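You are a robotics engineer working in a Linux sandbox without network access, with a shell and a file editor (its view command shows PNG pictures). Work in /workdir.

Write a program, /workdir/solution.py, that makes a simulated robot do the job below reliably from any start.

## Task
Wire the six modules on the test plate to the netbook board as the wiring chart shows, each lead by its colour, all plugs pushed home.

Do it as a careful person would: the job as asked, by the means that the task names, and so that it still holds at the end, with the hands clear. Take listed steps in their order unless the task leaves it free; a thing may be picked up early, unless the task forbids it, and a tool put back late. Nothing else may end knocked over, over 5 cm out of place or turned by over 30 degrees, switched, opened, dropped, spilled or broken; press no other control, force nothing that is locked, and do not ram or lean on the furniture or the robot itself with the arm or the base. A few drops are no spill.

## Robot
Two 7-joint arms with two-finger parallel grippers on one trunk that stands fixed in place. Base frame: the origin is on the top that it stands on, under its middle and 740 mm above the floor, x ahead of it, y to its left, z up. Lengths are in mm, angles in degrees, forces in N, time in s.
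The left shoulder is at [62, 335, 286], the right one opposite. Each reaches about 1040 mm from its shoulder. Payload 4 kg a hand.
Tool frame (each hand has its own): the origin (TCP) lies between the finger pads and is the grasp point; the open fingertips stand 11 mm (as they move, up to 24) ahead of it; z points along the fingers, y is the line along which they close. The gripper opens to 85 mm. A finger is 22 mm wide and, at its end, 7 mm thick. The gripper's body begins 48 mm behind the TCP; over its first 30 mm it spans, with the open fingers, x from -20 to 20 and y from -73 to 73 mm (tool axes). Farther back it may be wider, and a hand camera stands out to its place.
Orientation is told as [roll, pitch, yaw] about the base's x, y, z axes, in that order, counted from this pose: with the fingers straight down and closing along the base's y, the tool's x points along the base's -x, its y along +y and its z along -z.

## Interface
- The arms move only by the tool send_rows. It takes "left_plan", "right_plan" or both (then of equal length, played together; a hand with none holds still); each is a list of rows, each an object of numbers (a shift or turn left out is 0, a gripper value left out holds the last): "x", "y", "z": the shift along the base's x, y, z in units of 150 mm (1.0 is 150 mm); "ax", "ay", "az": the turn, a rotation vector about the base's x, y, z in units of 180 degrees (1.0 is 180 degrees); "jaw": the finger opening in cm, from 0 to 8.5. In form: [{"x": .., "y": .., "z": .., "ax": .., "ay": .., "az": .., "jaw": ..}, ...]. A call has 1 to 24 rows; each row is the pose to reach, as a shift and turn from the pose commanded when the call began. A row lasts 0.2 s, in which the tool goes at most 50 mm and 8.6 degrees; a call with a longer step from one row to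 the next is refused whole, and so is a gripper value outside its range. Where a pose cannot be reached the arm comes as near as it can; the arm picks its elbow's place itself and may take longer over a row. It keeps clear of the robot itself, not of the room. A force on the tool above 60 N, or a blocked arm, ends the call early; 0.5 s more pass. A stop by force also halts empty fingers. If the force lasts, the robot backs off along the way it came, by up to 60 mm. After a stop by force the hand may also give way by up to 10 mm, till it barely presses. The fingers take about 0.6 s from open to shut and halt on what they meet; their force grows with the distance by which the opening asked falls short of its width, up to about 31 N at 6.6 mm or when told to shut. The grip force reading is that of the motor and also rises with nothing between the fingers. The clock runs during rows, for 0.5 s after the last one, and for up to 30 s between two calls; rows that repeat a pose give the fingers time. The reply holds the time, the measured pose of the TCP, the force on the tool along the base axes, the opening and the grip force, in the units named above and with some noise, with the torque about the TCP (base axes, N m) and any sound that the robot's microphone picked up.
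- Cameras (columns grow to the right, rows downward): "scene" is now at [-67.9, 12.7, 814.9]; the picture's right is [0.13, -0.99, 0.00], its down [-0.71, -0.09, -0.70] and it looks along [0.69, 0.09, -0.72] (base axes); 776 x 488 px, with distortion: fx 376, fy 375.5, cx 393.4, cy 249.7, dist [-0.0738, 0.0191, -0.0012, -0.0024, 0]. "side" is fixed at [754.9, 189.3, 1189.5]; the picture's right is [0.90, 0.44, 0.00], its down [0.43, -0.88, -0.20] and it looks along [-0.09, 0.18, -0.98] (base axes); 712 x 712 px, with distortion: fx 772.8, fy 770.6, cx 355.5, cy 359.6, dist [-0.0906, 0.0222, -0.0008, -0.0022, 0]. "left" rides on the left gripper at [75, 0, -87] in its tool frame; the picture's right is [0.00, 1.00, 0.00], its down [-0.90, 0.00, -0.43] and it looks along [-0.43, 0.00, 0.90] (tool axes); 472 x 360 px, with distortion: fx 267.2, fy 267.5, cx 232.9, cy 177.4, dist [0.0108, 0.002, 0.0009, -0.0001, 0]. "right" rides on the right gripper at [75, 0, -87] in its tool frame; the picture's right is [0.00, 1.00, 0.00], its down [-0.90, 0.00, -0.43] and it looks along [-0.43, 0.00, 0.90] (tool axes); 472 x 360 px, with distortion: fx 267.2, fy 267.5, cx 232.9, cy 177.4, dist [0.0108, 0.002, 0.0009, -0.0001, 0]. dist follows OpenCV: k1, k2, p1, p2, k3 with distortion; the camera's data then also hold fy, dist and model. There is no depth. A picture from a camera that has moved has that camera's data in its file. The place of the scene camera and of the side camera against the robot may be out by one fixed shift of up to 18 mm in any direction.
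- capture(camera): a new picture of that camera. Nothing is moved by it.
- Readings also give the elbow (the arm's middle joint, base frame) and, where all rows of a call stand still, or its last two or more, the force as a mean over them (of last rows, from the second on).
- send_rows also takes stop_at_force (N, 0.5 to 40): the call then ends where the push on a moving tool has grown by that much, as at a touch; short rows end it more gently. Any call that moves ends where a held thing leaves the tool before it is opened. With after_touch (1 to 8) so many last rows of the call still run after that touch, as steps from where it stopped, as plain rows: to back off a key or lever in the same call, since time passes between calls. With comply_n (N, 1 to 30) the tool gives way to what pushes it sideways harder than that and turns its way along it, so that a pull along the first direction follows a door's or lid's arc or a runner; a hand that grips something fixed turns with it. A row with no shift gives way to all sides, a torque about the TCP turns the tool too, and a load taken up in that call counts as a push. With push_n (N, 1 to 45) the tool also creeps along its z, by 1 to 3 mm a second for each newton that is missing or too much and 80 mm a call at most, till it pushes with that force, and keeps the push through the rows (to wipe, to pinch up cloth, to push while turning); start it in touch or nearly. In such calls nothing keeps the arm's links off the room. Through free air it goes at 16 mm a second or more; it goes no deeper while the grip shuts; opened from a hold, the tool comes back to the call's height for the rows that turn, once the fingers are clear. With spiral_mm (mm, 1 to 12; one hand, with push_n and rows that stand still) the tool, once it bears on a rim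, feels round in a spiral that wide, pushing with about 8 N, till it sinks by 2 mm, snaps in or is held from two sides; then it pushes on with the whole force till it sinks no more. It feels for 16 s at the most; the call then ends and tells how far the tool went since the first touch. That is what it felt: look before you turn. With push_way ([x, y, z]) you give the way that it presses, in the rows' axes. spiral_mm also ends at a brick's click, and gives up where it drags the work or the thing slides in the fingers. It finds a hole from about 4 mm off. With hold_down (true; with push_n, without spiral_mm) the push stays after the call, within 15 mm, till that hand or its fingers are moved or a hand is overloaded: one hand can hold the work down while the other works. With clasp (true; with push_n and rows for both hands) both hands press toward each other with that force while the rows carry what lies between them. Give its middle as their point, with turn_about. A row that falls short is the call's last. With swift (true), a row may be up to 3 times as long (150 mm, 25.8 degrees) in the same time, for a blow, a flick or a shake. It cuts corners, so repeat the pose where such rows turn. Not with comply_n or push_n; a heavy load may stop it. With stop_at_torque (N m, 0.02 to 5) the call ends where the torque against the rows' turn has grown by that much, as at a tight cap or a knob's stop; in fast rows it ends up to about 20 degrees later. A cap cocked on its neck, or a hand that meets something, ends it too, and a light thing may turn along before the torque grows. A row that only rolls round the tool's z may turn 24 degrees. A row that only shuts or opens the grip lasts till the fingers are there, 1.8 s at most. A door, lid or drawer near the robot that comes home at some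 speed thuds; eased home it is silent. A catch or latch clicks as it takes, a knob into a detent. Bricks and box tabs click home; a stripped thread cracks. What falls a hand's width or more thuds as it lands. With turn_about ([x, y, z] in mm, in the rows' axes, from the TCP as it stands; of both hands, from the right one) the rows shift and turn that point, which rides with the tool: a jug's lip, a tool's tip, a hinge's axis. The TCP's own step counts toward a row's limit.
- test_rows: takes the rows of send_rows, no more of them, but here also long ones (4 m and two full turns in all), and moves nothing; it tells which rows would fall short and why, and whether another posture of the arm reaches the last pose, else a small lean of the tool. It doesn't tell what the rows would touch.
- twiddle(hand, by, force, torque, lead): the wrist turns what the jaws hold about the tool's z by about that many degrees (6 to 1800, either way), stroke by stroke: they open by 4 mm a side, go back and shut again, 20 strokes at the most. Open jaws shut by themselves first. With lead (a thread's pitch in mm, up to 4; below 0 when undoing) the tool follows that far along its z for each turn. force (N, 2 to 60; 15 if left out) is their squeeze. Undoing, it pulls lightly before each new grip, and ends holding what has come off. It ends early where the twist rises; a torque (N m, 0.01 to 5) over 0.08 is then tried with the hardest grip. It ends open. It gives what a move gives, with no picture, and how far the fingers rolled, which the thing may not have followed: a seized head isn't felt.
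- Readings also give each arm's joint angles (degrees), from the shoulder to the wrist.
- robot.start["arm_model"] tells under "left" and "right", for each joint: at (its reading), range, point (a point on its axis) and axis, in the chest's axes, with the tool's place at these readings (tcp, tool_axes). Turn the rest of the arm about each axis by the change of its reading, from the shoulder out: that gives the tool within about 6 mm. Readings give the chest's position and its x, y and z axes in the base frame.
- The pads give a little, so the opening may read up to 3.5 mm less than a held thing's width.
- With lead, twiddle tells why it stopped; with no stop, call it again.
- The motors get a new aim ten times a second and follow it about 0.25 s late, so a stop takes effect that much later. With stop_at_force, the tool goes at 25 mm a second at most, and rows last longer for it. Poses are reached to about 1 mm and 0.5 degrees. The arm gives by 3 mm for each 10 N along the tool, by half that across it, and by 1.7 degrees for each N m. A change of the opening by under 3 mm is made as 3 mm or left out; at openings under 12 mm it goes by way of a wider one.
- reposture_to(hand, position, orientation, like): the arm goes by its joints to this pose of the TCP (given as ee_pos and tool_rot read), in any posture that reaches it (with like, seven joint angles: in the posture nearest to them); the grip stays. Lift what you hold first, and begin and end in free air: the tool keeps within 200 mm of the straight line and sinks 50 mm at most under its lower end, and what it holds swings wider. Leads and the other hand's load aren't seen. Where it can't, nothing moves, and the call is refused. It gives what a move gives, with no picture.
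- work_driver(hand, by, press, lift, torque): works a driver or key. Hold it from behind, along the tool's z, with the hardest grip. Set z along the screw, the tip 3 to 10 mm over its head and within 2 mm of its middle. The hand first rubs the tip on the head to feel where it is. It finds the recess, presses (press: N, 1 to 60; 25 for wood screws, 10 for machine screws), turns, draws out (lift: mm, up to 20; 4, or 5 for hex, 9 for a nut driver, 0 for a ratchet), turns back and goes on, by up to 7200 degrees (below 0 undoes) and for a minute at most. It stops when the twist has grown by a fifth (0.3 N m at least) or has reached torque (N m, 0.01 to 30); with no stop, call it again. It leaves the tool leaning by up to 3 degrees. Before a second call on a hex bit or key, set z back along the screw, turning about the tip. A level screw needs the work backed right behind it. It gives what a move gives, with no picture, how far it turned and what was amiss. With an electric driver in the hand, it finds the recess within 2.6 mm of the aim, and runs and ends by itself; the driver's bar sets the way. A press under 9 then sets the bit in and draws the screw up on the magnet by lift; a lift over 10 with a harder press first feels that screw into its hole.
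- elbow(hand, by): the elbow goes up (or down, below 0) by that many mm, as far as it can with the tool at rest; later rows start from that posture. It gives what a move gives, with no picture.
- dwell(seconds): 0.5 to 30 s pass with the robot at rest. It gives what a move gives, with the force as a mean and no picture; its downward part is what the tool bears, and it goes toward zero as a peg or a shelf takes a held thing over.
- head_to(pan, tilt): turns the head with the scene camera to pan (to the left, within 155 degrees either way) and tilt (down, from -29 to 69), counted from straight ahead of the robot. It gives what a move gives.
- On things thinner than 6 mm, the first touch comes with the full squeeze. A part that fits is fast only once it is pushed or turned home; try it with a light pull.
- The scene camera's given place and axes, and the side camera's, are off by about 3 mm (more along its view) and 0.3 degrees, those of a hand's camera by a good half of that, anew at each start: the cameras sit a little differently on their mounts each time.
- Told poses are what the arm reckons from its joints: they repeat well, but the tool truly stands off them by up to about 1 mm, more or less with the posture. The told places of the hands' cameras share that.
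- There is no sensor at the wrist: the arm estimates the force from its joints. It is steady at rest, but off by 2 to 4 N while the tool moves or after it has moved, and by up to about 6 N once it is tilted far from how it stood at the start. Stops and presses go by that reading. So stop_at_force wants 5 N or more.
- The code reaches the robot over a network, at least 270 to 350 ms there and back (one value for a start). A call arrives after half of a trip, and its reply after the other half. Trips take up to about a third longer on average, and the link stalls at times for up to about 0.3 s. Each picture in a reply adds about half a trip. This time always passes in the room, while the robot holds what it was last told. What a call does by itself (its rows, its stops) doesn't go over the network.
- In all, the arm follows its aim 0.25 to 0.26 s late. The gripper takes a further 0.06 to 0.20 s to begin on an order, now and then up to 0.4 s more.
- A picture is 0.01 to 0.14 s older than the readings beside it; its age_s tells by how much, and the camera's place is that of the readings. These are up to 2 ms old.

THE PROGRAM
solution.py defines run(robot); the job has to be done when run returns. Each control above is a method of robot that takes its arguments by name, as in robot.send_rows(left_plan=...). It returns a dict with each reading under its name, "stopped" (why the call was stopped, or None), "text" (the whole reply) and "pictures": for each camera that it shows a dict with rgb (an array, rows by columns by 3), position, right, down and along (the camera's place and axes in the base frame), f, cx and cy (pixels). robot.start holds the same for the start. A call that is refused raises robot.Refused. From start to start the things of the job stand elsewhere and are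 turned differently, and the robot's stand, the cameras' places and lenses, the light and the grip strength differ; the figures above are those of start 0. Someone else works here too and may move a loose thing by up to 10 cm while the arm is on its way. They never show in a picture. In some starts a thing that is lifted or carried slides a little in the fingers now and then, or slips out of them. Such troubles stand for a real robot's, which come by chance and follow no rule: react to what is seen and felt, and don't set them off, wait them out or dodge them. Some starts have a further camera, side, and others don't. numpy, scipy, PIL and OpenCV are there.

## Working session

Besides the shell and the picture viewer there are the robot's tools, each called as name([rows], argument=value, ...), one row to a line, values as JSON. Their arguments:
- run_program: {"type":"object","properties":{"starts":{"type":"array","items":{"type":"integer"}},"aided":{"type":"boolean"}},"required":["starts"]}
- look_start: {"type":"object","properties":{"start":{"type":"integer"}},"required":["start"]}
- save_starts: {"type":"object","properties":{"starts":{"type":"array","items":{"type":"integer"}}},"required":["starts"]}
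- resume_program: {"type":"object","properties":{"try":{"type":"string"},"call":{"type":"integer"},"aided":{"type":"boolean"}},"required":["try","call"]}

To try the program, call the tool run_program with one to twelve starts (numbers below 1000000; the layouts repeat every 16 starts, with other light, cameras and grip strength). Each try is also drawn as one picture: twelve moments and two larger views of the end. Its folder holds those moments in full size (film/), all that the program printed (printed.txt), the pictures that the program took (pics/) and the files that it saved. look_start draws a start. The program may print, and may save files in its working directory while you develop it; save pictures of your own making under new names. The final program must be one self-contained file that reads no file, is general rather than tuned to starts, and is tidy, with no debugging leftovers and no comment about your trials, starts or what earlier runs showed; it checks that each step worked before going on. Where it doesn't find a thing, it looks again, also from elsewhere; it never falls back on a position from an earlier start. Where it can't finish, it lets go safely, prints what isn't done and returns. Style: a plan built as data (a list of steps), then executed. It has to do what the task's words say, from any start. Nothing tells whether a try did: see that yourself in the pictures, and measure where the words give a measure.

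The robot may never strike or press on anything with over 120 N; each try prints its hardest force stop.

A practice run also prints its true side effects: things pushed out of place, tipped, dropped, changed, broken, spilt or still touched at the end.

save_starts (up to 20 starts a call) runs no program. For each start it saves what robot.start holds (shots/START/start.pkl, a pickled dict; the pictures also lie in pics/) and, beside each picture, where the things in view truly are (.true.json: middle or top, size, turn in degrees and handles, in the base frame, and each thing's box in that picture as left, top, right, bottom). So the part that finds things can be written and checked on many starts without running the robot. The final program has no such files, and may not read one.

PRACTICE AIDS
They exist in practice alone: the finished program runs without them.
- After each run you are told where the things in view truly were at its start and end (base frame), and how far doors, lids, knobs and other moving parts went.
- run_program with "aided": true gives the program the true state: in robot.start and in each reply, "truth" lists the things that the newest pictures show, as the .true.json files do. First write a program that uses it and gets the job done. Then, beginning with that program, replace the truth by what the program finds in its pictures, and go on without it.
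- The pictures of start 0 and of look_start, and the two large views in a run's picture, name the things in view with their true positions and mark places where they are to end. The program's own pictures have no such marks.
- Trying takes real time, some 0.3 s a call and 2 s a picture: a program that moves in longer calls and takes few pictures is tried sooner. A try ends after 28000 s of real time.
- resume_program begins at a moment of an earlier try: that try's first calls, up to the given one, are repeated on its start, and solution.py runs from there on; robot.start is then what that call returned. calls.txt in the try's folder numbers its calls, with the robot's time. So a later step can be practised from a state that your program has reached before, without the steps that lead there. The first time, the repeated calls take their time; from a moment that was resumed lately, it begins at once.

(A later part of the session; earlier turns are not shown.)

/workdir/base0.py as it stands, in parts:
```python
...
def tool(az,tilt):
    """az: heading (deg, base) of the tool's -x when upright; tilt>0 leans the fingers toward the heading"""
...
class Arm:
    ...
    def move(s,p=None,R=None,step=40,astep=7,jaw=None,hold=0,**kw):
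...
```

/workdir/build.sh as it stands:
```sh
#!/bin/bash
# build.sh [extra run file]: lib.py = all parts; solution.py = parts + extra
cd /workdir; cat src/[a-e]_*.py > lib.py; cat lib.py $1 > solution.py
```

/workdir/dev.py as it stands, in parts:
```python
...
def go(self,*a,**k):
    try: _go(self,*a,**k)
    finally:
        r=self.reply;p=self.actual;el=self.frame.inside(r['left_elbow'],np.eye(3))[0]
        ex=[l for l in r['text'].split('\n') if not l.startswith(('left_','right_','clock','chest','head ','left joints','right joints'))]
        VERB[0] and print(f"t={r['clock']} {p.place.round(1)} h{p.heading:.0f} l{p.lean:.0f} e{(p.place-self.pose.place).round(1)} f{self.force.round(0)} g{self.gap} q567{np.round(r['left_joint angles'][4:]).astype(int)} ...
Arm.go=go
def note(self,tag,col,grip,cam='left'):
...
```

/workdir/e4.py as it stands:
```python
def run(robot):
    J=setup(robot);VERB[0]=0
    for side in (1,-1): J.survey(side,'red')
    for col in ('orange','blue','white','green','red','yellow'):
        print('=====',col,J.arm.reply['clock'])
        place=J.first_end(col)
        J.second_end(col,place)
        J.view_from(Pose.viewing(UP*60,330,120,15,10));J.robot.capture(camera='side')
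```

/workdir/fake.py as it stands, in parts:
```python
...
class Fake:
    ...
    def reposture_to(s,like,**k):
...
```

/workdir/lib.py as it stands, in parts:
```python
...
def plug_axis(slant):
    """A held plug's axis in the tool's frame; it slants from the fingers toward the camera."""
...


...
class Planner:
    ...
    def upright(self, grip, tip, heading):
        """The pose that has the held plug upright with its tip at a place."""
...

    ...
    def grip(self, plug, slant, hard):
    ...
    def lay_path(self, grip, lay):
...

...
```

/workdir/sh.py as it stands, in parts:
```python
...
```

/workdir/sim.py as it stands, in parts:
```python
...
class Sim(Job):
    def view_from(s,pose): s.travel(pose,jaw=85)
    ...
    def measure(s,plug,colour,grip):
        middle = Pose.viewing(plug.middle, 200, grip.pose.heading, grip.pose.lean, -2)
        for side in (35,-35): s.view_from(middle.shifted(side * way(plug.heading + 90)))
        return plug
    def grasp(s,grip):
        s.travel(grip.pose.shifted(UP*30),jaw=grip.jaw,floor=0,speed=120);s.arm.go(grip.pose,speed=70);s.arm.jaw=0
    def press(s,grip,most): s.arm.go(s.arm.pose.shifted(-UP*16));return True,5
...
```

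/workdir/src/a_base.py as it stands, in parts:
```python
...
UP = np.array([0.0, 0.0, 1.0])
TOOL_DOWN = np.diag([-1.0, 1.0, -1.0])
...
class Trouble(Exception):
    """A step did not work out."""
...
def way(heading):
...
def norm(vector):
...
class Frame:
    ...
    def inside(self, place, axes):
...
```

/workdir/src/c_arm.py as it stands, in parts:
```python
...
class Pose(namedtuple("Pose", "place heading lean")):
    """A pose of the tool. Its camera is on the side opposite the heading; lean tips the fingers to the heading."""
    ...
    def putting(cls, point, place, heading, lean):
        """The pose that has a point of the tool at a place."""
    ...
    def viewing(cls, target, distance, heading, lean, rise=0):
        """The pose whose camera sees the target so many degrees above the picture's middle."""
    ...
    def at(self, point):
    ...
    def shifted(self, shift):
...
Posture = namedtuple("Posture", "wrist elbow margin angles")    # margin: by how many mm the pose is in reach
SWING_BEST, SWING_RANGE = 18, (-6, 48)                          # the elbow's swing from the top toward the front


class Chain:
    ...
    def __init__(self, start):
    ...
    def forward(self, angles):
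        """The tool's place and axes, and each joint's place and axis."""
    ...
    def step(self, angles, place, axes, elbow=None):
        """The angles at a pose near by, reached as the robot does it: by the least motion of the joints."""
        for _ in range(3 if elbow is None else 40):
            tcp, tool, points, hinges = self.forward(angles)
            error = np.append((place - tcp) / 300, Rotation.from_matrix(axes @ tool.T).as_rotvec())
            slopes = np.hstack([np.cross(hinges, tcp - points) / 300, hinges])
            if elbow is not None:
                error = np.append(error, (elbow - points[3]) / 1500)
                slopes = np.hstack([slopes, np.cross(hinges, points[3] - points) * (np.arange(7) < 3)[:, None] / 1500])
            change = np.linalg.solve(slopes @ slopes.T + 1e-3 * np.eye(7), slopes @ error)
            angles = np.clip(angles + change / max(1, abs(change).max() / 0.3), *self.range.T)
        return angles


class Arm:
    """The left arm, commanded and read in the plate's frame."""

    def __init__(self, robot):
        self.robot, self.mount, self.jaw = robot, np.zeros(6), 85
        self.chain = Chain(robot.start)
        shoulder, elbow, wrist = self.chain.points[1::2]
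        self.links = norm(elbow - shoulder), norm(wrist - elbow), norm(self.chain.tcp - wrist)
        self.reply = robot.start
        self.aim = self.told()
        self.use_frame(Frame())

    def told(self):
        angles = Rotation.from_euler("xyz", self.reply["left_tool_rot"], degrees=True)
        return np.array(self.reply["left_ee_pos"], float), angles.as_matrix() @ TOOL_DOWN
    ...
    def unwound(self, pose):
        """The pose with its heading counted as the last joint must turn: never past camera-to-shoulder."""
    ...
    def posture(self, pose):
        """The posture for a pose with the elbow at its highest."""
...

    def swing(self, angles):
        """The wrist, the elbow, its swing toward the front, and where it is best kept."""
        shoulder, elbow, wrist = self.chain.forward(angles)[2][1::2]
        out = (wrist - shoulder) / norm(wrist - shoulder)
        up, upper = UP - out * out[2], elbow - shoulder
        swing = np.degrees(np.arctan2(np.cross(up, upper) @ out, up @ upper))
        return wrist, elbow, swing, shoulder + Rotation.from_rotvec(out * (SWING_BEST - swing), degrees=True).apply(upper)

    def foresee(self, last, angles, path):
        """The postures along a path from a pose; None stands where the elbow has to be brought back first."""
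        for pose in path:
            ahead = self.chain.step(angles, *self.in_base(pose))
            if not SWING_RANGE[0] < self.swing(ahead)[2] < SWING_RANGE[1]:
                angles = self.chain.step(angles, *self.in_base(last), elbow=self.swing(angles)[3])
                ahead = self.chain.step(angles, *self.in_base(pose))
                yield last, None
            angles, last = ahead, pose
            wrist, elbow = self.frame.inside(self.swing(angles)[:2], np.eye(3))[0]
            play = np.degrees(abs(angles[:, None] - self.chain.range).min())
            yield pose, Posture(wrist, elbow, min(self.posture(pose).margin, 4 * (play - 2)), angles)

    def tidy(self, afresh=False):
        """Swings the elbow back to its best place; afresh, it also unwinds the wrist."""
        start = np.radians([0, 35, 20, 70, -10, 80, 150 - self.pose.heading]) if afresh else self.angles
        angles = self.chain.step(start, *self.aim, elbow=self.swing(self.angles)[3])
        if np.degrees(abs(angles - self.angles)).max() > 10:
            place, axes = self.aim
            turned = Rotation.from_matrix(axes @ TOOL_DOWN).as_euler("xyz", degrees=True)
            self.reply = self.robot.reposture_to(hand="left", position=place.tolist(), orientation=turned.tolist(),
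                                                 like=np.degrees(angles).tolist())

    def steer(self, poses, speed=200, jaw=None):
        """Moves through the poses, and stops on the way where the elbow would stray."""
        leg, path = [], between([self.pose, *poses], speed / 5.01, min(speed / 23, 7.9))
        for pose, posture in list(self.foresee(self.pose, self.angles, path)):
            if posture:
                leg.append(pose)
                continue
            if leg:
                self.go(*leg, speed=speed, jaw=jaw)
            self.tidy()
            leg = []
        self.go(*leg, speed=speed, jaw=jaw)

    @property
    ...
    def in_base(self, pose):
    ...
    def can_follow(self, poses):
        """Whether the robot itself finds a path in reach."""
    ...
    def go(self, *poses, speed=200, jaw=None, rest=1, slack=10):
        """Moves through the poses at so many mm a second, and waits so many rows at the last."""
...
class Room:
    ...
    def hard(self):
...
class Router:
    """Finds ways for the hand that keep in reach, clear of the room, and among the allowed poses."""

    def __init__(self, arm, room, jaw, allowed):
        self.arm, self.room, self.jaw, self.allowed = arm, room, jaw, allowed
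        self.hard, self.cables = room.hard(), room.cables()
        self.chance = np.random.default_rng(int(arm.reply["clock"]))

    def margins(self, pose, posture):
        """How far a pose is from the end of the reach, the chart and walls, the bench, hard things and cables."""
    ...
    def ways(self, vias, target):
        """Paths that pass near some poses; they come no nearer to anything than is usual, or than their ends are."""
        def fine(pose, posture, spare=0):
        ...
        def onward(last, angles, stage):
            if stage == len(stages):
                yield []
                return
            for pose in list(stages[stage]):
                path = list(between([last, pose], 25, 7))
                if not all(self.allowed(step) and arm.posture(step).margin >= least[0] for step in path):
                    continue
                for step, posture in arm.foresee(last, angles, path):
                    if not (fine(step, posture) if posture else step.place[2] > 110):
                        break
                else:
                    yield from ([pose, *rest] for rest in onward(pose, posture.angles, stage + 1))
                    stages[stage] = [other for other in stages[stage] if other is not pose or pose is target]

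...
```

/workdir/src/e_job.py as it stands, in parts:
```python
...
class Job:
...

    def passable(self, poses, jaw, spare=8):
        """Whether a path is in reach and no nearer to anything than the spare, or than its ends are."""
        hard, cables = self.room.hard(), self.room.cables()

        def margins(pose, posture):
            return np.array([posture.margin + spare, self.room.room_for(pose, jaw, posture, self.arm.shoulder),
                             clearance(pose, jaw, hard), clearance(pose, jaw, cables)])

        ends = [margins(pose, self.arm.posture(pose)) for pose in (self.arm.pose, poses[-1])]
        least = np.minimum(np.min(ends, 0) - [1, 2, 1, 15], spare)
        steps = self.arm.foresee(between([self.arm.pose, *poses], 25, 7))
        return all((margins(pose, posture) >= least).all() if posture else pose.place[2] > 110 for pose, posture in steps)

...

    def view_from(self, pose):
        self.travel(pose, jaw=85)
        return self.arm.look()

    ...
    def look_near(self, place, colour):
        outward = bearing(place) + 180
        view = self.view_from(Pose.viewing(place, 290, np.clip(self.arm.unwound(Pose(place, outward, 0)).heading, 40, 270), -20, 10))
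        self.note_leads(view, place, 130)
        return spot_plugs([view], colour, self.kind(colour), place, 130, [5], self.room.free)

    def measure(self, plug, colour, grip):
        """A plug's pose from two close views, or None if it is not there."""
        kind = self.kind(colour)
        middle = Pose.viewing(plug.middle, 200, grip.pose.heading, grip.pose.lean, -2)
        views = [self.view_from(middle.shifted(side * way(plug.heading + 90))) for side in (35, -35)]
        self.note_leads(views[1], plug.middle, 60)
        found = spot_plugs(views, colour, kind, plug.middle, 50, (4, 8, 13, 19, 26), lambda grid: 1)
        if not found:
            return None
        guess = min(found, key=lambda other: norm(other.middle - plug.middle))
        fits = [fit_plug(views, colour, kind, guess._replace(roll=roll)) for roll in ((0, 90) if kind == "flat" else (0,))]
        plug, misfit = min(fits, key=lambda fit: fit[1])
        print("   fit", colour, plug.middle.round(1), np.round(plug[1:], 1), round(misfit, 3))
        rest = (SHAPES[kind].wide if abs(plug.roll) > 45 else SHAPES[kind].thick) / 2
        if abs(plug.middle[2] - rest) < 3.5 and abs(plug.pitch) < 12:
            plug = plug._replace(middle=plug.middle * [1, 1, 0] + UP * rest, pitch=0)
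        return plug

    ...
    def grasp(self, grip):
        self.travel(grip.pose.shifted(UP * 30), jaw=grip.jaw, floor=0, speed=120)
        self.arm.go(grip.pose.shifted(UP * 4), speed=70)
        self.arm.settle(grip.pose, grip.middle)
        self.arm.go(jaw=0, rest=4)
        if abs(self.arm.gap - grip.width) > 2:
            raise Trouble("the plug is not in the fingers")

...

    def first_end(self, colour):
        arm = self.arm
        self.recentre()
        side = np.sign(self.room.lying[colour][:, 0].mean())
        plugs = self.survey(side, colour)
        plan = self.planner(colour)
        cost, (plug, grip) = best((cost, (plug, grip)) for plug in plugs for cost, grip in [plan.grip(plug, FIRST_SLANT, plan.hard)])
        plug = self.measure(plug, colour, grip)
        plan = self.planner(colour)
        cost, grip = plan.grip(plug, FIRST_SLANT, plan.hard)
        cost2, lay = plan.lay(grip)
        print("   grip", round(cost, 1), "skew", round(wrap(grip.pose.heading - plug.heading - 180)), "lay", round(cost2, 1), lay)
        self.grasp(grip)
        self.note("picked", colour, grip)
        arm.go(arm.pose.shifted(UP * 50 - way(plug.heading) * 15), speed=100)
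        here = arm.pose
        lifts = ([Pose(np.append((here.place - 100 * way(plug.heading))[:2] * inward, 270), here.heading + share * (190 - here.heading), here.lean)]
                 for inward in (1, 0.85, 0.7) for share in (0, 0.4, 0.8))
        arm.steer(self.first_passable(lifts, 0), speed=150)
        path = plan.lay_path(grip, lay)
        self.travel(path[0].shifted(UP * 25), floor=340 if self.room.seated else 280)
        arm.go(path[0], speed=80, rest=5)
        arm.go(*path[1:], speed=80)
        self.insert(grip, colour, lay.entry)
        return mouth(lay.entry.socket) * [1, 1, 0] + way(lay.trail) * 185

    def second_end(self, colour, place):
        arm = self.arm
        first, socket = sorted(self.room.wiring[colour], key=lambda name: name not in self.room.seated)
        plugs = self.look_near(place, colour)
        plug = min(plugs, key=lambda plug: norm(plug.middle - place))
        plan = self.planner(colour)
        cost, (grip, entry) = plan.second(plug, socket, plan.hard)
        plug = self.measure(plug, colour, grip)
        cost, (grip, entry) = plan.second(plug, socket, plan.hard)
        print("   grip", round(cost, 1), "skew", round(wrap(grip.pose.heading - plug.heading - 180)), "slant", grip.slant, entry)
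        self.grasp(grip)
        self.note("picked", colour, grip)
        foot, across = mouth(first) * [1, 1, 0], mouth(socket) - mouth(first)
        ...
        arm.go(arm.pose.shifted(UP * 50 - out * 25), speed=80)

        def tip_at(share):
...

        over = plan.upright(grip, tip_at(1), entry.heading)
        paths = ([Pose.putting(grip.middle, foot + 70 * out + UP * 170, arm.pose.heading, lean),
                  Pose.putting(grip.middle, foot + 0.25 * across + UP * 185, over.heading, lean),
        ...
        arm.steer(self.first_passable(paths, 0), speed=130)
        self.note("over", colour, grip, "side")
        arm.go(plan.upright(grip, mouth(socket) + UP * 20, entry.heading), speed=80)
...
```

```bash
cd /workdir && python3 - <<'EOF'
s=open('src/c_arm.py').read()
i=s.index('    def swing(self, angles):');j=s.index('    def steer(self')
s=s[:i]+'''    def foresee(self, last, angles, path):
        """The postures along a path from a pose; None stands where the elbow is to be brought back first."""
        for pose in path:
            ahead = self.chain.step(angles, *self.in_base(pose))
            play = SWING_PLAY if pose.place[2] > SWING_FLOOR else SWING_PLAY / 2
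            if last.place[2] > SWING_FLOOR and abs(self.chain.swing(ahead) - SWING_BEST) > play:
                angles = self.chain.step(angles, *self.in_base(last), elbow=self.chain.elbow(angles, SWING_BEST))
                ahead = self.chain.step(angles, *self.in_base(pose))
                yield last, None
            angles, last = ahead, pose
            elbow, wrist = self.frame.inside(self.chain.forward(angles)[2][3::2], np.eye(3))[0]
            spare = np.degrees(abs(angles[:, None] - self.chain.range).min())
            yield pose, Posture(wrist, elbow, min(self.posture(pose).margin, 4 * (spare - 2)), angles)

    def reposture(self, angles):
        place, axes = self.aim
        turned = Rotation.from_matrix(axes @ TOOL_DOWN).as_euler("xyz", degrees=True)
        self.reply = self.robot.reposture_to(hand="left", position=place.tolist(), orientation=turned.tolist(),
                                             like=np.degrees(angles).tolist())
        if self.reply["stopped"]:
            self.halt(self.reply["stopped"])

    def tidy(self):
        """Swings the elbow back to its best place, in steps that hardly move the tool."""
        swing = self.chain.swing(self.angles)
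        for goal in np.linspace(swing, SWING_BEST, 1 + round(abs(swing - SWING_BEST) / 12))[1:]:
            self.reposture(self.chain.step(self.angles, *self.aim, elbow=self.chain.elbow(self.angles, goal)))

    def unwind(self):
        """Takes the usual posture, if the wrist has flipped out of it."""
        usual = np.radians([0, 35, 20, 70, -10, 80, 150 - self.pose.heading])
        usual = self.chain.step(usual, *self.aim, elbow=self.chain.elbow(self.angles, SWING_BEST))
        if np.degrees(abs(usual - self.angles)).max() > 45:
            self.reposture(usual)

'''+s[j:]
s=s.replace('''SWING_BEST, SWING_RANGE = 18, (-6, 48)                          # the elbow's swing from the top toward the front
''','''SWING_BEST, SWING_PLAY = 21, 26     # the elbow's swing from the top toward the front, away from the wall
SWING_FLOOR = 120                   # with the tool below this height the elbow is left alone
''')
s=s.replace('''        return angles


class Arm:''','''        return angles

    def swing(self, angles):
        """How far the elbow is swung from the top, in degrees about the line from shoulder to wrist."""
        shoulder, elbow, wrist = self.forward(angles)[2][1::2]
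        out = (wrist - shoulder) / norm(wrist - shoulder)
        up = UP - out * out[2]
        return np.degrees(np.arctan2(np.cross(up, elbow - shoulder) @ out, up @ (elbow - shoulder)))

    def elbow(self, angles, swing):
        """Where the elbow is with another swing."""
        shoulder, elbow, wrist = self.forward(angles)[2][1::2]
        about = (wrist - shoulder) / norm(wrist - shoulder) * (swing - self.swing(angles))
        return shoulder + Rotation.from_rotvec(about, degrees=True).apply(elbow - shoulder)


class Arm:''')
s=s.replace('''                self.aim = self.told()
                self.pose = self.actual
                raise Trouble(self.reply["stopped"] or "the arm fell short")
''','''                self.halt(self.reply["stopped"] or "the arm fell short")

    def halt(self, why):
        self.aim, self.pose = self.told(), self.actual
        raise Trouble(why)
''')
s=s.replace('''                for step, posture in arm.foresee(last, angles, path):
                    if not (fine(step, posture) if posture else step.place[2] > 110):
                        break''','''                for step, posture in arm.foresee(last, angles, path):
                    if posture and not fine(step, posture):
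                        break''')
open('src/c_arm.py','w').write(s)

s=open('src/e_job.py').read()
i=s.index('    def passable(self');j=s.index('    def view_from(self')
s=s[:i]+'''    def move(self, target, choices, jaw=None, speed=200, allowed=lambda pose: True):
        """Goes to a pose by a clear way; each choice is a list of poses that the way may pass near."""
        arm = self.arm
        router = Router(arm, self.room, arm.jaw if jaw is None else jaw, allowed)
        for vias in choices:
            for path in islice(router.ways(vias, target), 3):
                if arm.can_follow(path):
                    return arm.steer(path, speed, jaw)
        raise Trouble("no clear way")

    def travel(self, target, jaw=None, speed=200):
        """Takes the empty hand to a pose, over the top if it is far."""
        start, target = self.arm.pose, self.arm.unwound(target)
        first, last = (pose.shifted(UP * max(190 - pose.place[2], 0)) for pose in (start, target))
        middle = Pose((first.place + last.place) / 2, (first.heading + last.heading) / 2, -10)
        direct = norm(target.place - start.place) < 140 or min(start.place[2], target.place[2]) > 150
        self.move(target, [[]] * bool(direct) + [[first, last], [first, middle, last]], jaw, speed)

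    def recentre(self):
        self.travel(Pose(np.array([-30, 0, 260]), 225, 0))
        self.arm.unwind()

    def handiest(self, options):
        """The first of some lists of poses that is easy for the arm, or else the least hard."""
        def ease(poses):
            router = Router(self.arm, self.room, 85)
            return min(25, *(router.margins(pose, self.arm.posture(pose)).min() for pose in map(self.arm.unwound, poses)))

        return max(options, key=ease)

'''+s[j:]
s=s.replace('''        view = self.view_from(Pose.viewing(place, 290, np.clip(self.arm.unwound(Pose(place, outward, 0)).heading, 40, 270), -20, 10))
''','''        pose, = self.handiest([Pose.viewing(place, 290, outward + swing, lean, 10)]
                              for swing in (0, 40, -40, 80, -80) for lean in (-20, 0, -40))
        view = self.view_from(pose)
''')
s=s.replace('''        middle = Pose.viewing(plug.middle, 200, grip.pose.heading, grip.pose.lean, -2)
        views = [self.view_from(middle.shifted(side * way(plug.heading + 90))) for side in (35, -35)]
''','''        views = [self.view_from(pose) for pose in self.close_poses(plug, grip)]
''')
s=s.replace('''    def measure(self, plug''','''    def close_poses(self, plug, grip):
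        return self.handiest([Pose.viewing(plug.middle, 200, grip.pose.heading + swing, lean, -2).shifted(side * way(plug.heading + 90))
                              for side in (35, -35)] for swing in (0, 25, -25) for lean in (grip.pose.lean, -42, -25))

    def measure(self, plug''')
s=s.replace("self.travel(grip.pose.shifted(UP * 30), jaw=grip.jaw, floor=0, speed=120)","self.travel(grip.pose.shifted(UP * 30), jaw=grip.jaw, speed=120)")
i=s.index('        here = arm.pose\n');j=s.index('        arm.go(path[0], speed=80, rest=5)')
s=s[:i]+'''        path = plan.lay_path(grip, lay)
        self.carry(plug, path[0])
'''+s[j:]
s=s.replace('''    def first_end(self''','''    def carry(self, plug, target):
        """Draws a lead up off the bench by the held plug and takes it, hanging, to a pose."""
        def clear_below(pose):
            away = min(norm((pose.place - end)[:2]) for end in (start, target.place))
            return pose.place[2] > min(away * 1.4, height - 45) - 30

        start, height = self.arm.pose.place, 330 if self.room.seated else 290
        lifted = Pose(np.append((start - 110 * way(plug.heading))[:2], height), self.arm.pose.heading, -20)
        over = target._replace(place=np.append(target.place[:2] * 0.85, height - 20))
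        middle = Pose((lifted.place + over.place) / 2, (lifted.heading + over.heading) / 2, 0)
        self.move(target, [[lifted, over], [lifted, middle, over]], speed=150, allowed=clear_below)

    def first_end(self''')
i=s.index('        paths = ([Pose.putting(grip.middle, foot + 70');j=s.index('        self.note("over"')
s=s[:i]+'''        vias = [Pose.putting(grip.middle, foot + 70 * out + UP * 160, arm.pose.heading, -10),
                Pose.putting(grip.middle, foot + 0.25 * across + UP * 180, over.heading, -10),
                plan.upright(grip, tip_at(0.7), entry.heading)]
        self.move(over, [vias], speed=130,
                  allowed=lambda pose: norm(pose.at(grip.middle - 38 * plug_axis(grip.slant)) - foot - 75 * UP) < 190)
'''+s[j:]
open('src/e_job.py','w').write(s)
s=open('src/c_arm.py').read()
s=s.replace("def __init__(self, arm, room, jaw, allowed):","def __init__(self, arm, room, jaw, allowed=lambda pose: True):")
open('src/c_arm.py','w').write(s)
s=open('dev.py').read()
s=s.replace("self.swing(np.radians(r['left_joint angles']))[2]","self.chain.swing(self.angles)")
open('dev.py','w').write(s)
s=open('sim.py').read()
s=s.replace('''        middle = Pose.viewing(plug.middle, 200, grip.pose.heading, grip.pose.lean, -2)
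        for side in (35,-35): s.view_from(middle.shifted(side * way(plug.heading + 90)))
''','''        for p in s.close_poses(plug,grip): s.view_from(p)
''').replace("jaw=grip.jaw,floor=0,","jaw=grip.jaw,")
open('sim.py','w').write(s)
EOF
./build.sh /dev/null; export OMP_NUM_THREADS=1; (timeout 550 python3 sim.py 0 0 1 2 3 4 5 6 7 & timeout 550 python3 sim.py 0 8 9 10 11 12 13 14 15; wait) 2>&1 | cut -c1-330
```

```text
0 ok 440s cpu 30 
8 ok 450s cpu 32 
9 ok 454s cpu 29 
1 ok 442s cpu 33 
10 ok 445s cpu 38 
2 ok 452s cpu 42 
11 ok 442s cpu 45 
3 ok 462s cpu 43 
4 ok 441s cpu 45 
12 ok 456s cpu 53 
5 ok 435s cpu 43 
13 ok 444s cpu 51 
6 ok 435s cpu 51 
14 ok 438s cpu 48 
7 ok 442s cpu 53 
15 ok 437s cpu 52 
```

```bash
cd /workdir && cat dev.py e4.py > /tmp/run.py; ./build.sh /tmp/run.py; cat /tmp/sim1.txt | head -60
```

```text
      dev 2.0 at z 300.0
      dev 2.0 at z 300.0
chart [ 12. 294. -11.]
== orange
   grip 0.0 skew 0 lay 3.3 Lay(entry=Entry(socket='DRIVE', heading=270), trail=290, overshoot=35)
      dev 4.0 at z 181.0
      dev 4.0 at z 181.0
      dev 9.0 at z 128.0
   grip 0.8 skew 0 slant 38 Entry(socket='F', heading=270)
      dev 2.0 at z 195.0
      dev 2.0 at z 195.0
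== blue
      dev 4.0 at z 206.0
      dev 4.0 at z 206.0
      dev 3.0 at z 154.0
   grip 1.0 skew 0 lay 2.2 Lay(entry=Entry(socket='C', heading=90), trail=90, overshoot=0)
      dev 3.0 at z 191.0
      dev 3.0 at z 191.0
      dev 2.0 at z 132.0
      dev 2.0 at z 132.0
   grip 0.7 skew 0 slant 38 Entry(socket='TOUCHPAD', heading=270)
== white
      dev 3.0 at z 226.0
      dev 3.0 at z 226.0
      dev 2.0 at z 196.0
      dev 2.0 at z 196.0
   grip 3.3 skew 20 lay 5.1 Lay(entry=Entry(socket='CAMERA', heading=90), trail=110, overshoot=0)
      dev 3.0 at z 190.0
      dev 3.0 at z 190.0
      dev 3.0 at z 138.0
   grip 0.1 skew 0 slant 38 Entry(socket='D', heading=270)
== green
      dev 3.0 at z 155.0
   grip 0.0 skew 0 lay 5.0 Lay(entry=Entry(socket='SPEAKER', heading=225), trail=210, overshoot=0)
      dev 4.0 at z 190.0
      dev 4.0 at z 190.0
   grip 1.8 skew 10 slant 45 Entry(socket='E', heading=60)
      dev 2.0 at z 211.0
      dev 2.0 at z 211.0
== red
      dev 11.0 at z 209.0
   grip 0.5 skew 10 lay 2.7 Lay(entry=Entry(socket='CHARGER', heading=30), trail=40, overshoot=35)
      dev 6.0 at z 156.0
      dev 8.0 at z 156.0
   grip 1.5 skew -10 slant 45 Entry(socket='B', heading=225)
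== yellow
      dev 7.0 at z 206.0
      dev 6.0 at z 206.0
   grip 1.7 skew 0 lay 0.6 Lay(entry=Entry(socket='FAN', heading=300), trail=310, overshoot=0)
   grip 0.6 skew 0 slant 45 Entry(socket='A', heading=240)
      dev 2.0 at z 202.0
      dev 3.0 at z 202.0
```

run_program(starts=[1], aided=true)

```text
start 1: the program crashed; ended at 277 s after 189 calls; force stops 0; side effects: none; picture: runs/018_start1/film.png
truly, at the start (base frame, mm): white lead middle [830.0, 602.0, 2.0]; white plug middle [899.0, 490.0, 5.0], turned 32.0 degrees; white plug middle [760.0, 714.0, 5.0], turned 32.0 degrees; green lead middle [368.0, 246.0, 2.0]; green plug middle [470.0, 159.0, 6.0], turned 50.0 degrees; green plug middle [265.0, 332.0, 6.0], turned 50.0 degrees; blue lead middle [774.0, 559.0, 2.0]; blue plug middle [868.0, 467.0, 5.0], turned 46.0 degrees; blue plug middle [680.0, 650.0, 5.0], turned 46.0 degrees; yellow lead middle [489.0, 249.0, 2.0]; yellow plug middle [578.0, 152.0, 6.0], turned 43.0 degrees; yellow plug middle [399.0, 346.0, 6.0], turned 43.0 degrees; orange lead middle [406.0, 256.0, 2.0]; orange plug middle [505.0, 169.0, 5.0], turned 49.0 degrees; orange plug middle [306.0, 342.0, 5.0], turned 49.0 degrees; red lead middle [730.0, 660.0, 2.0]
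truly, at the end (base frame, mm): white lead middle [830.0, 602.0, 2.0]; white plug middle [899.0, 490.0, 5.0], turned 32.0 degrees; white plug middle [760.0, 714.0, 5.0], turned 32.0 degrees; green lead middle [368.0, 246.0, 2.0]; green plug middle [470.0, 159.0, 6.0], turned 50.0 degrees; green plug middle [265.0, 332.0, 6.0], turned 50.0 degrees; blue lead middle [774.0, 559.0, 2.0]; blue plug middle [868.0, 467.0, 5.0], turned 46.0 degrees; blue plug middle [680.0, 650.0, 5.0], turned 46.0 degrees; yellow lead middle [489.0, 249.0, 2.0]; yellow plug middle [578.0, 152.0, 6.0], turned 43.0 degrees; yellow plug middle [399.0, 346.0, 6.0], turned 43.0 degrees; orange lead middle [713.0, 408.0, 55.0]; orange plug middle [689.0, 375.0, 38.0], turned -135.0 degrees; orange plug middle [695.0, 465.0, 38.0], turned 45.0 degrees; red lead middle [730.0, 660.0, 2.0]
67] sw17 
t=41.5 [-56.3  -0.  162.1] h180 l-15 e[-0.4 -0.   0.3] f[-0.  1. -1.] g85.2 q567[ -6  44 -40] sw15 
t=45.8 [-29.2  19.9 172. ] h90 l-0 e[ 0.8 -0.1  0.2] f[1. 0. 0.] g85.2 q567[ 2 63 50] sw-2 
t=50.0 [ 17.5   0.1 172.1] h180 l15 e[ 0.3  0.1 -0.1] f[-1. -1. -1.] g85.2 q567[-20  92 -26] sw12 
FRAME [624.42 394.02  -0.31] [-0.01 -0.01 45.02] [-0.22  0.02  0.99 -0.27 -0.07  0.02]
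===== orange 61.1
   fit orange [-261.4  184.     5. ] [94.  3. -0.] 0.034
   grip 0.5 skew -10 lay 3.2 Lay(entry=Entry(socket='DRIVE', heading=270), trail=290, overshoot=35)
   NOTE picked [ 0.9 -0.1  0.7] tilt 90 yaw -6
   NOTE hover [0.4 0.4 1.3] tilt 0 yaw 0
   push -4.5/0 -2.0/0 0.3/0 1.3/3 2.3/6 2.8/9 3.9/11 5.7/12 8.4/11 [-2.  2. 11.] [100.   -0.1] True
   fit orange [ 156.5 -185.9    5.8] [-62.5   2.7  -1.1] 0.05
   grip 4.4 skew -10 slant 45 Entry(socket='F', heading=270)
   NOTE picked [ 1.2 -0.5  2.3] tilt 90 yaw 18
   NOTE over [1.5 0.  3.4] tilt 7 yaw -180
   NOTE hover [1.8 0.3 3.5] tilt 7 yaw -180
   push -4.7/-0 -2.0/0 -1.9/3 -1.9/8 -2.2/11 -2.1/14 [-2.  2. 14.] [ 33.1 -59.5] False
   NOTE hover [ 2.5 -0.7  3.2] tilt 9 yaw -180
   push -4.9/-0 -2.0/-1 -0.8/1 0.3/4 0.6/8 0.6/12 0.7/15 [-4.  2. 13.] [ 32.3 -61.6] False
   NOTE hover [ 2.1 -0.5  2.6] tilt 6 yaw -180
   push -4.7/0 -2.2/-0 -1.9/3 -1.9/8 -1.9/10 -1.9/15 [-2.  3. 14.] [ 33.1 -56.1] False
   NOTE hover [ 2.1 -0.5  3.1] tilt 7 yaw -180
   push -5.2/1 -2.4/2 -1.0/3 0.3/6 0.6/9 0.6/14 0.6/17 2.3/18 2.5/21 2.6/25 3.0/28 [-6.  5. 27.] [ 32.5 -63.7] False
   push 1.1/3 1.1/8 1.2/11 1.9/14 1.9/17 3.6/18 4.7/21 5.3/22 [-5.  5. 21.] [ 32.7 -59.5] True
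Traceback (most recent call last):
  File "solution.py", line 1269, in run
    J.view_from(Pose.viewing(UP*60,330,120,15,10));J.robot.capture(camera='side')
    ~~~~~~~~~~~^^^^^^^^^^^^^^^^^^^^^^^^^^^^^^^^^^^
  File "solution.py", line 1024, in view_from
    self.travel(pose, jaw=85)
    ~~~~~~~~~~~^^^^^^^^^^^^^^
  File "solution.py", line 1009, in travel
    self.move(target, [[]] * bool(direct) + [[first, last], [first, middle, last]], jaw, speed)
    ~~~~~~~~~^^^^^^^^^^^^^^^^^^^^^^^^^^^^^^^^^^^^^^^^^^^^^^^^^^^^^^^^^^^^^^^^^^^^^^^^^^^^^^^^^^
  File "solution.py", line 1001, in move
    raise Trouble("no clear way")
<run_path>.Trouble: no clear way
```

```bash
cd /workdir; ls runs/018_start1/pics | tr '\n' ' '; python3 sh.py 018 3 1.3 15-30
```

```text
000_left.json 000_left.png 000_right.json 000_right.png 000_scene.json 000_scene.png 000_side.json 000_side.png 004_left.json 004_left.png 006_left.json 006_left.png 013_left.json 013_left.png 016_left.json 016_left.png 023_left.json 023_left.png 027_left.json 027_left.png 030_left.json 030_left.png 034_left.json 034_left.png 038_left.json 038_left.png 042_left.json 042_left.png 048_left.json 048_left.png 052_left.json 052_left.png 055_left.json 055_left.png 066_left.json 066_left.png 081_left.json 081_left.png 099_left.json 099_left.png 109_left.json 109_left.png 112_left.json 112_left.png 123_left.json 123_left.png 132_side.json 132_side.png 139_left.json 139_left.png 154_left.json 154_left.png 169_left.json 169_left.png 183_left.json 183_left.png 4
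```

View /workdir/v/a.png

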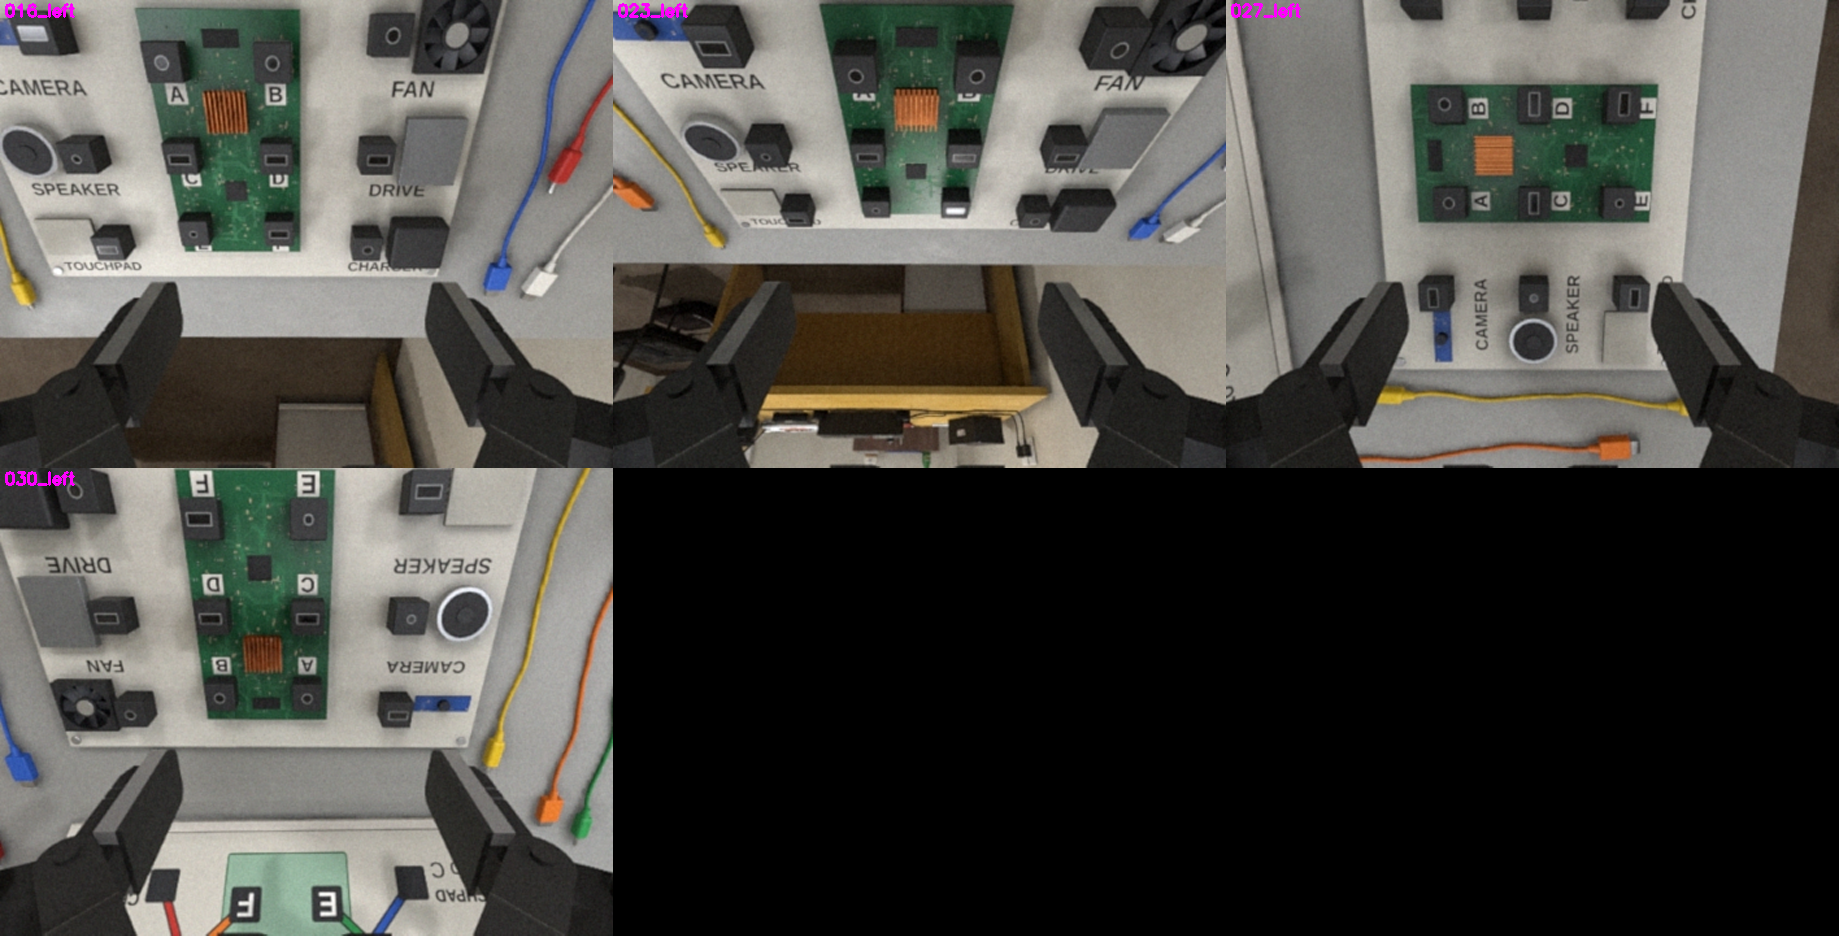

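```bash
cd /workdir && python3 sh.py 018 3 1.3 66-81 99-183
```

```text
11
```

View /workdir/v/a.png

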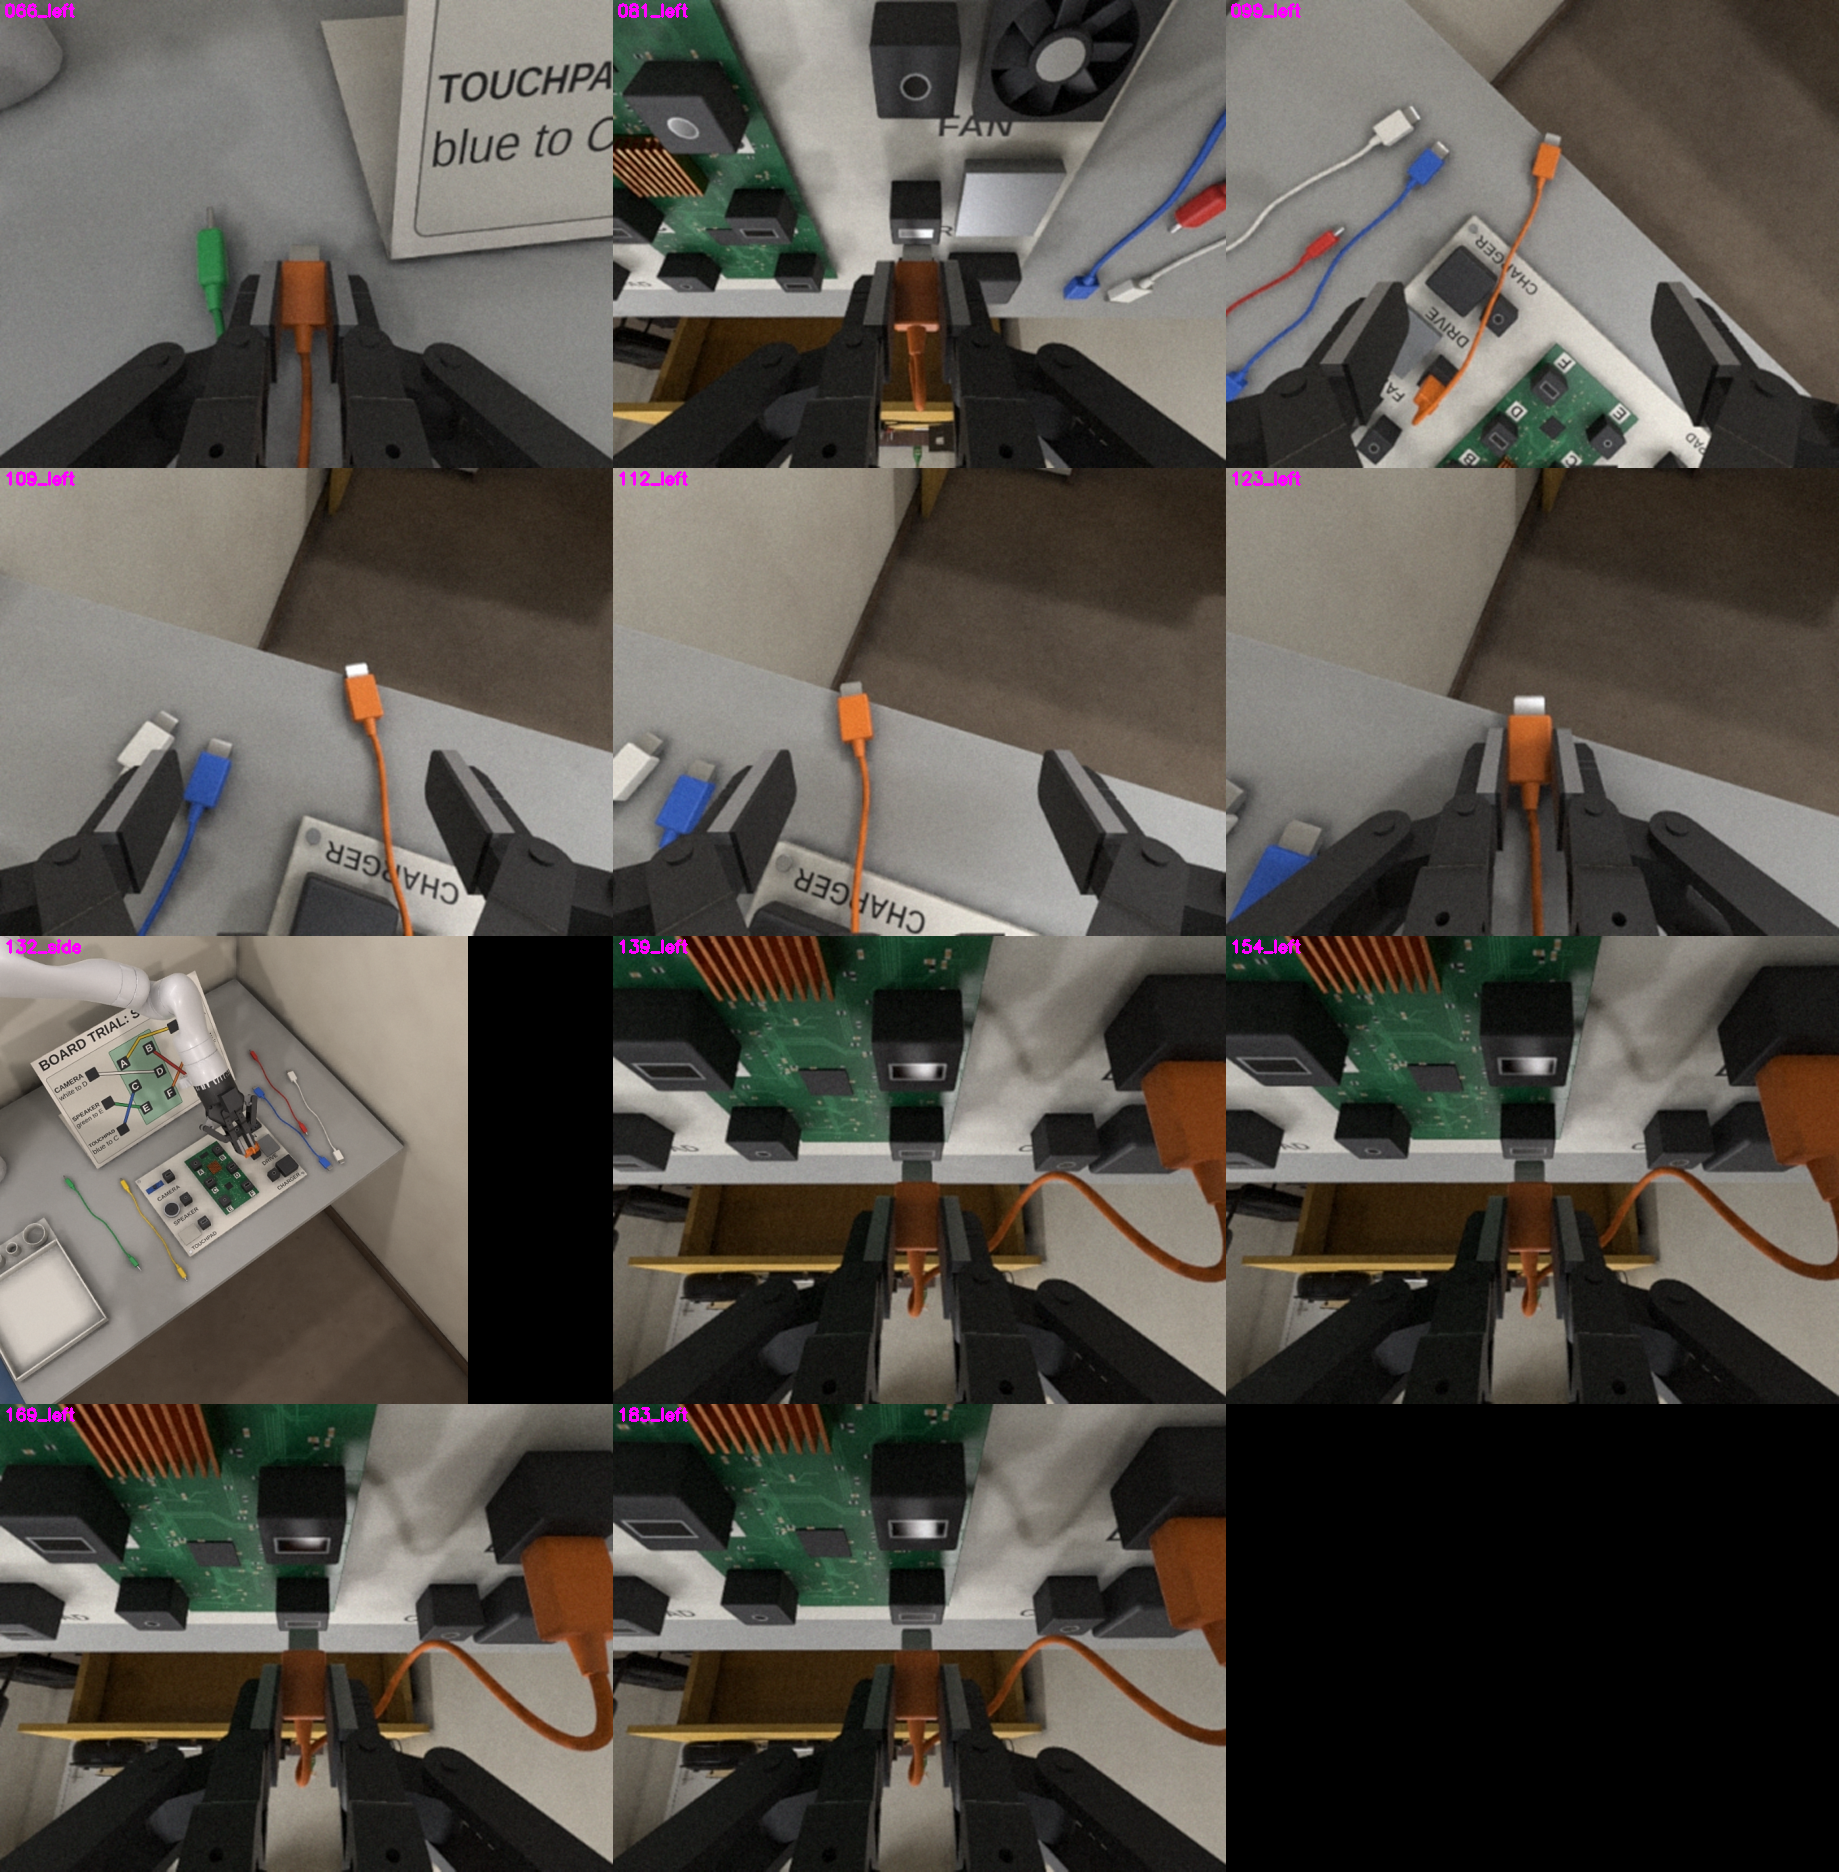

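```bash
cd /workdir && ls runs/018_start1 runs/018_start1/film; sed -n 120,140p runs/018_start1/calls.txt | cut -c1-200; tail -3 runs/018_start1/calls.txt | cut -c1-300
```

```text
runs/018_start1:
calls.txt
film
film.png
pics
printed.txt
solution.py

runs/018_start1/film:
00_0s.png
01_27s.png
02_47s.png
03_68s.png
04_86s.png
05_107s.png
06_119s.png
07_142s.png
08_171s.png
09_201s.png
10_237s.png
11_277s.png
120 194.9 s send_rows
121 196.1 s send_rows
122 197.5 s send_rows
123 198.7 s send_rows
124 200.0 s send_rows
125 201.4 s send_rows
126 202.8 s send_rows
127 204.2 s send_rows
128 204.5 s capture
129 205.8 s send_rows
130 207.0 s send_rows
131 208.2 s send_rows
132 209.4 s send_rows
133 210.6 s send_rows
134 211.8 s send_rows
135 212.9 s send_rows
136 214.3 s send_rows
137 215.5 s send_rows
138 216.9 s send_rows
139 218.3 s send_rows
140 219.7 s send_rows
187 276.2 s test_rows
188 276.5 s test_rows
189 276.9 s test_rows
```

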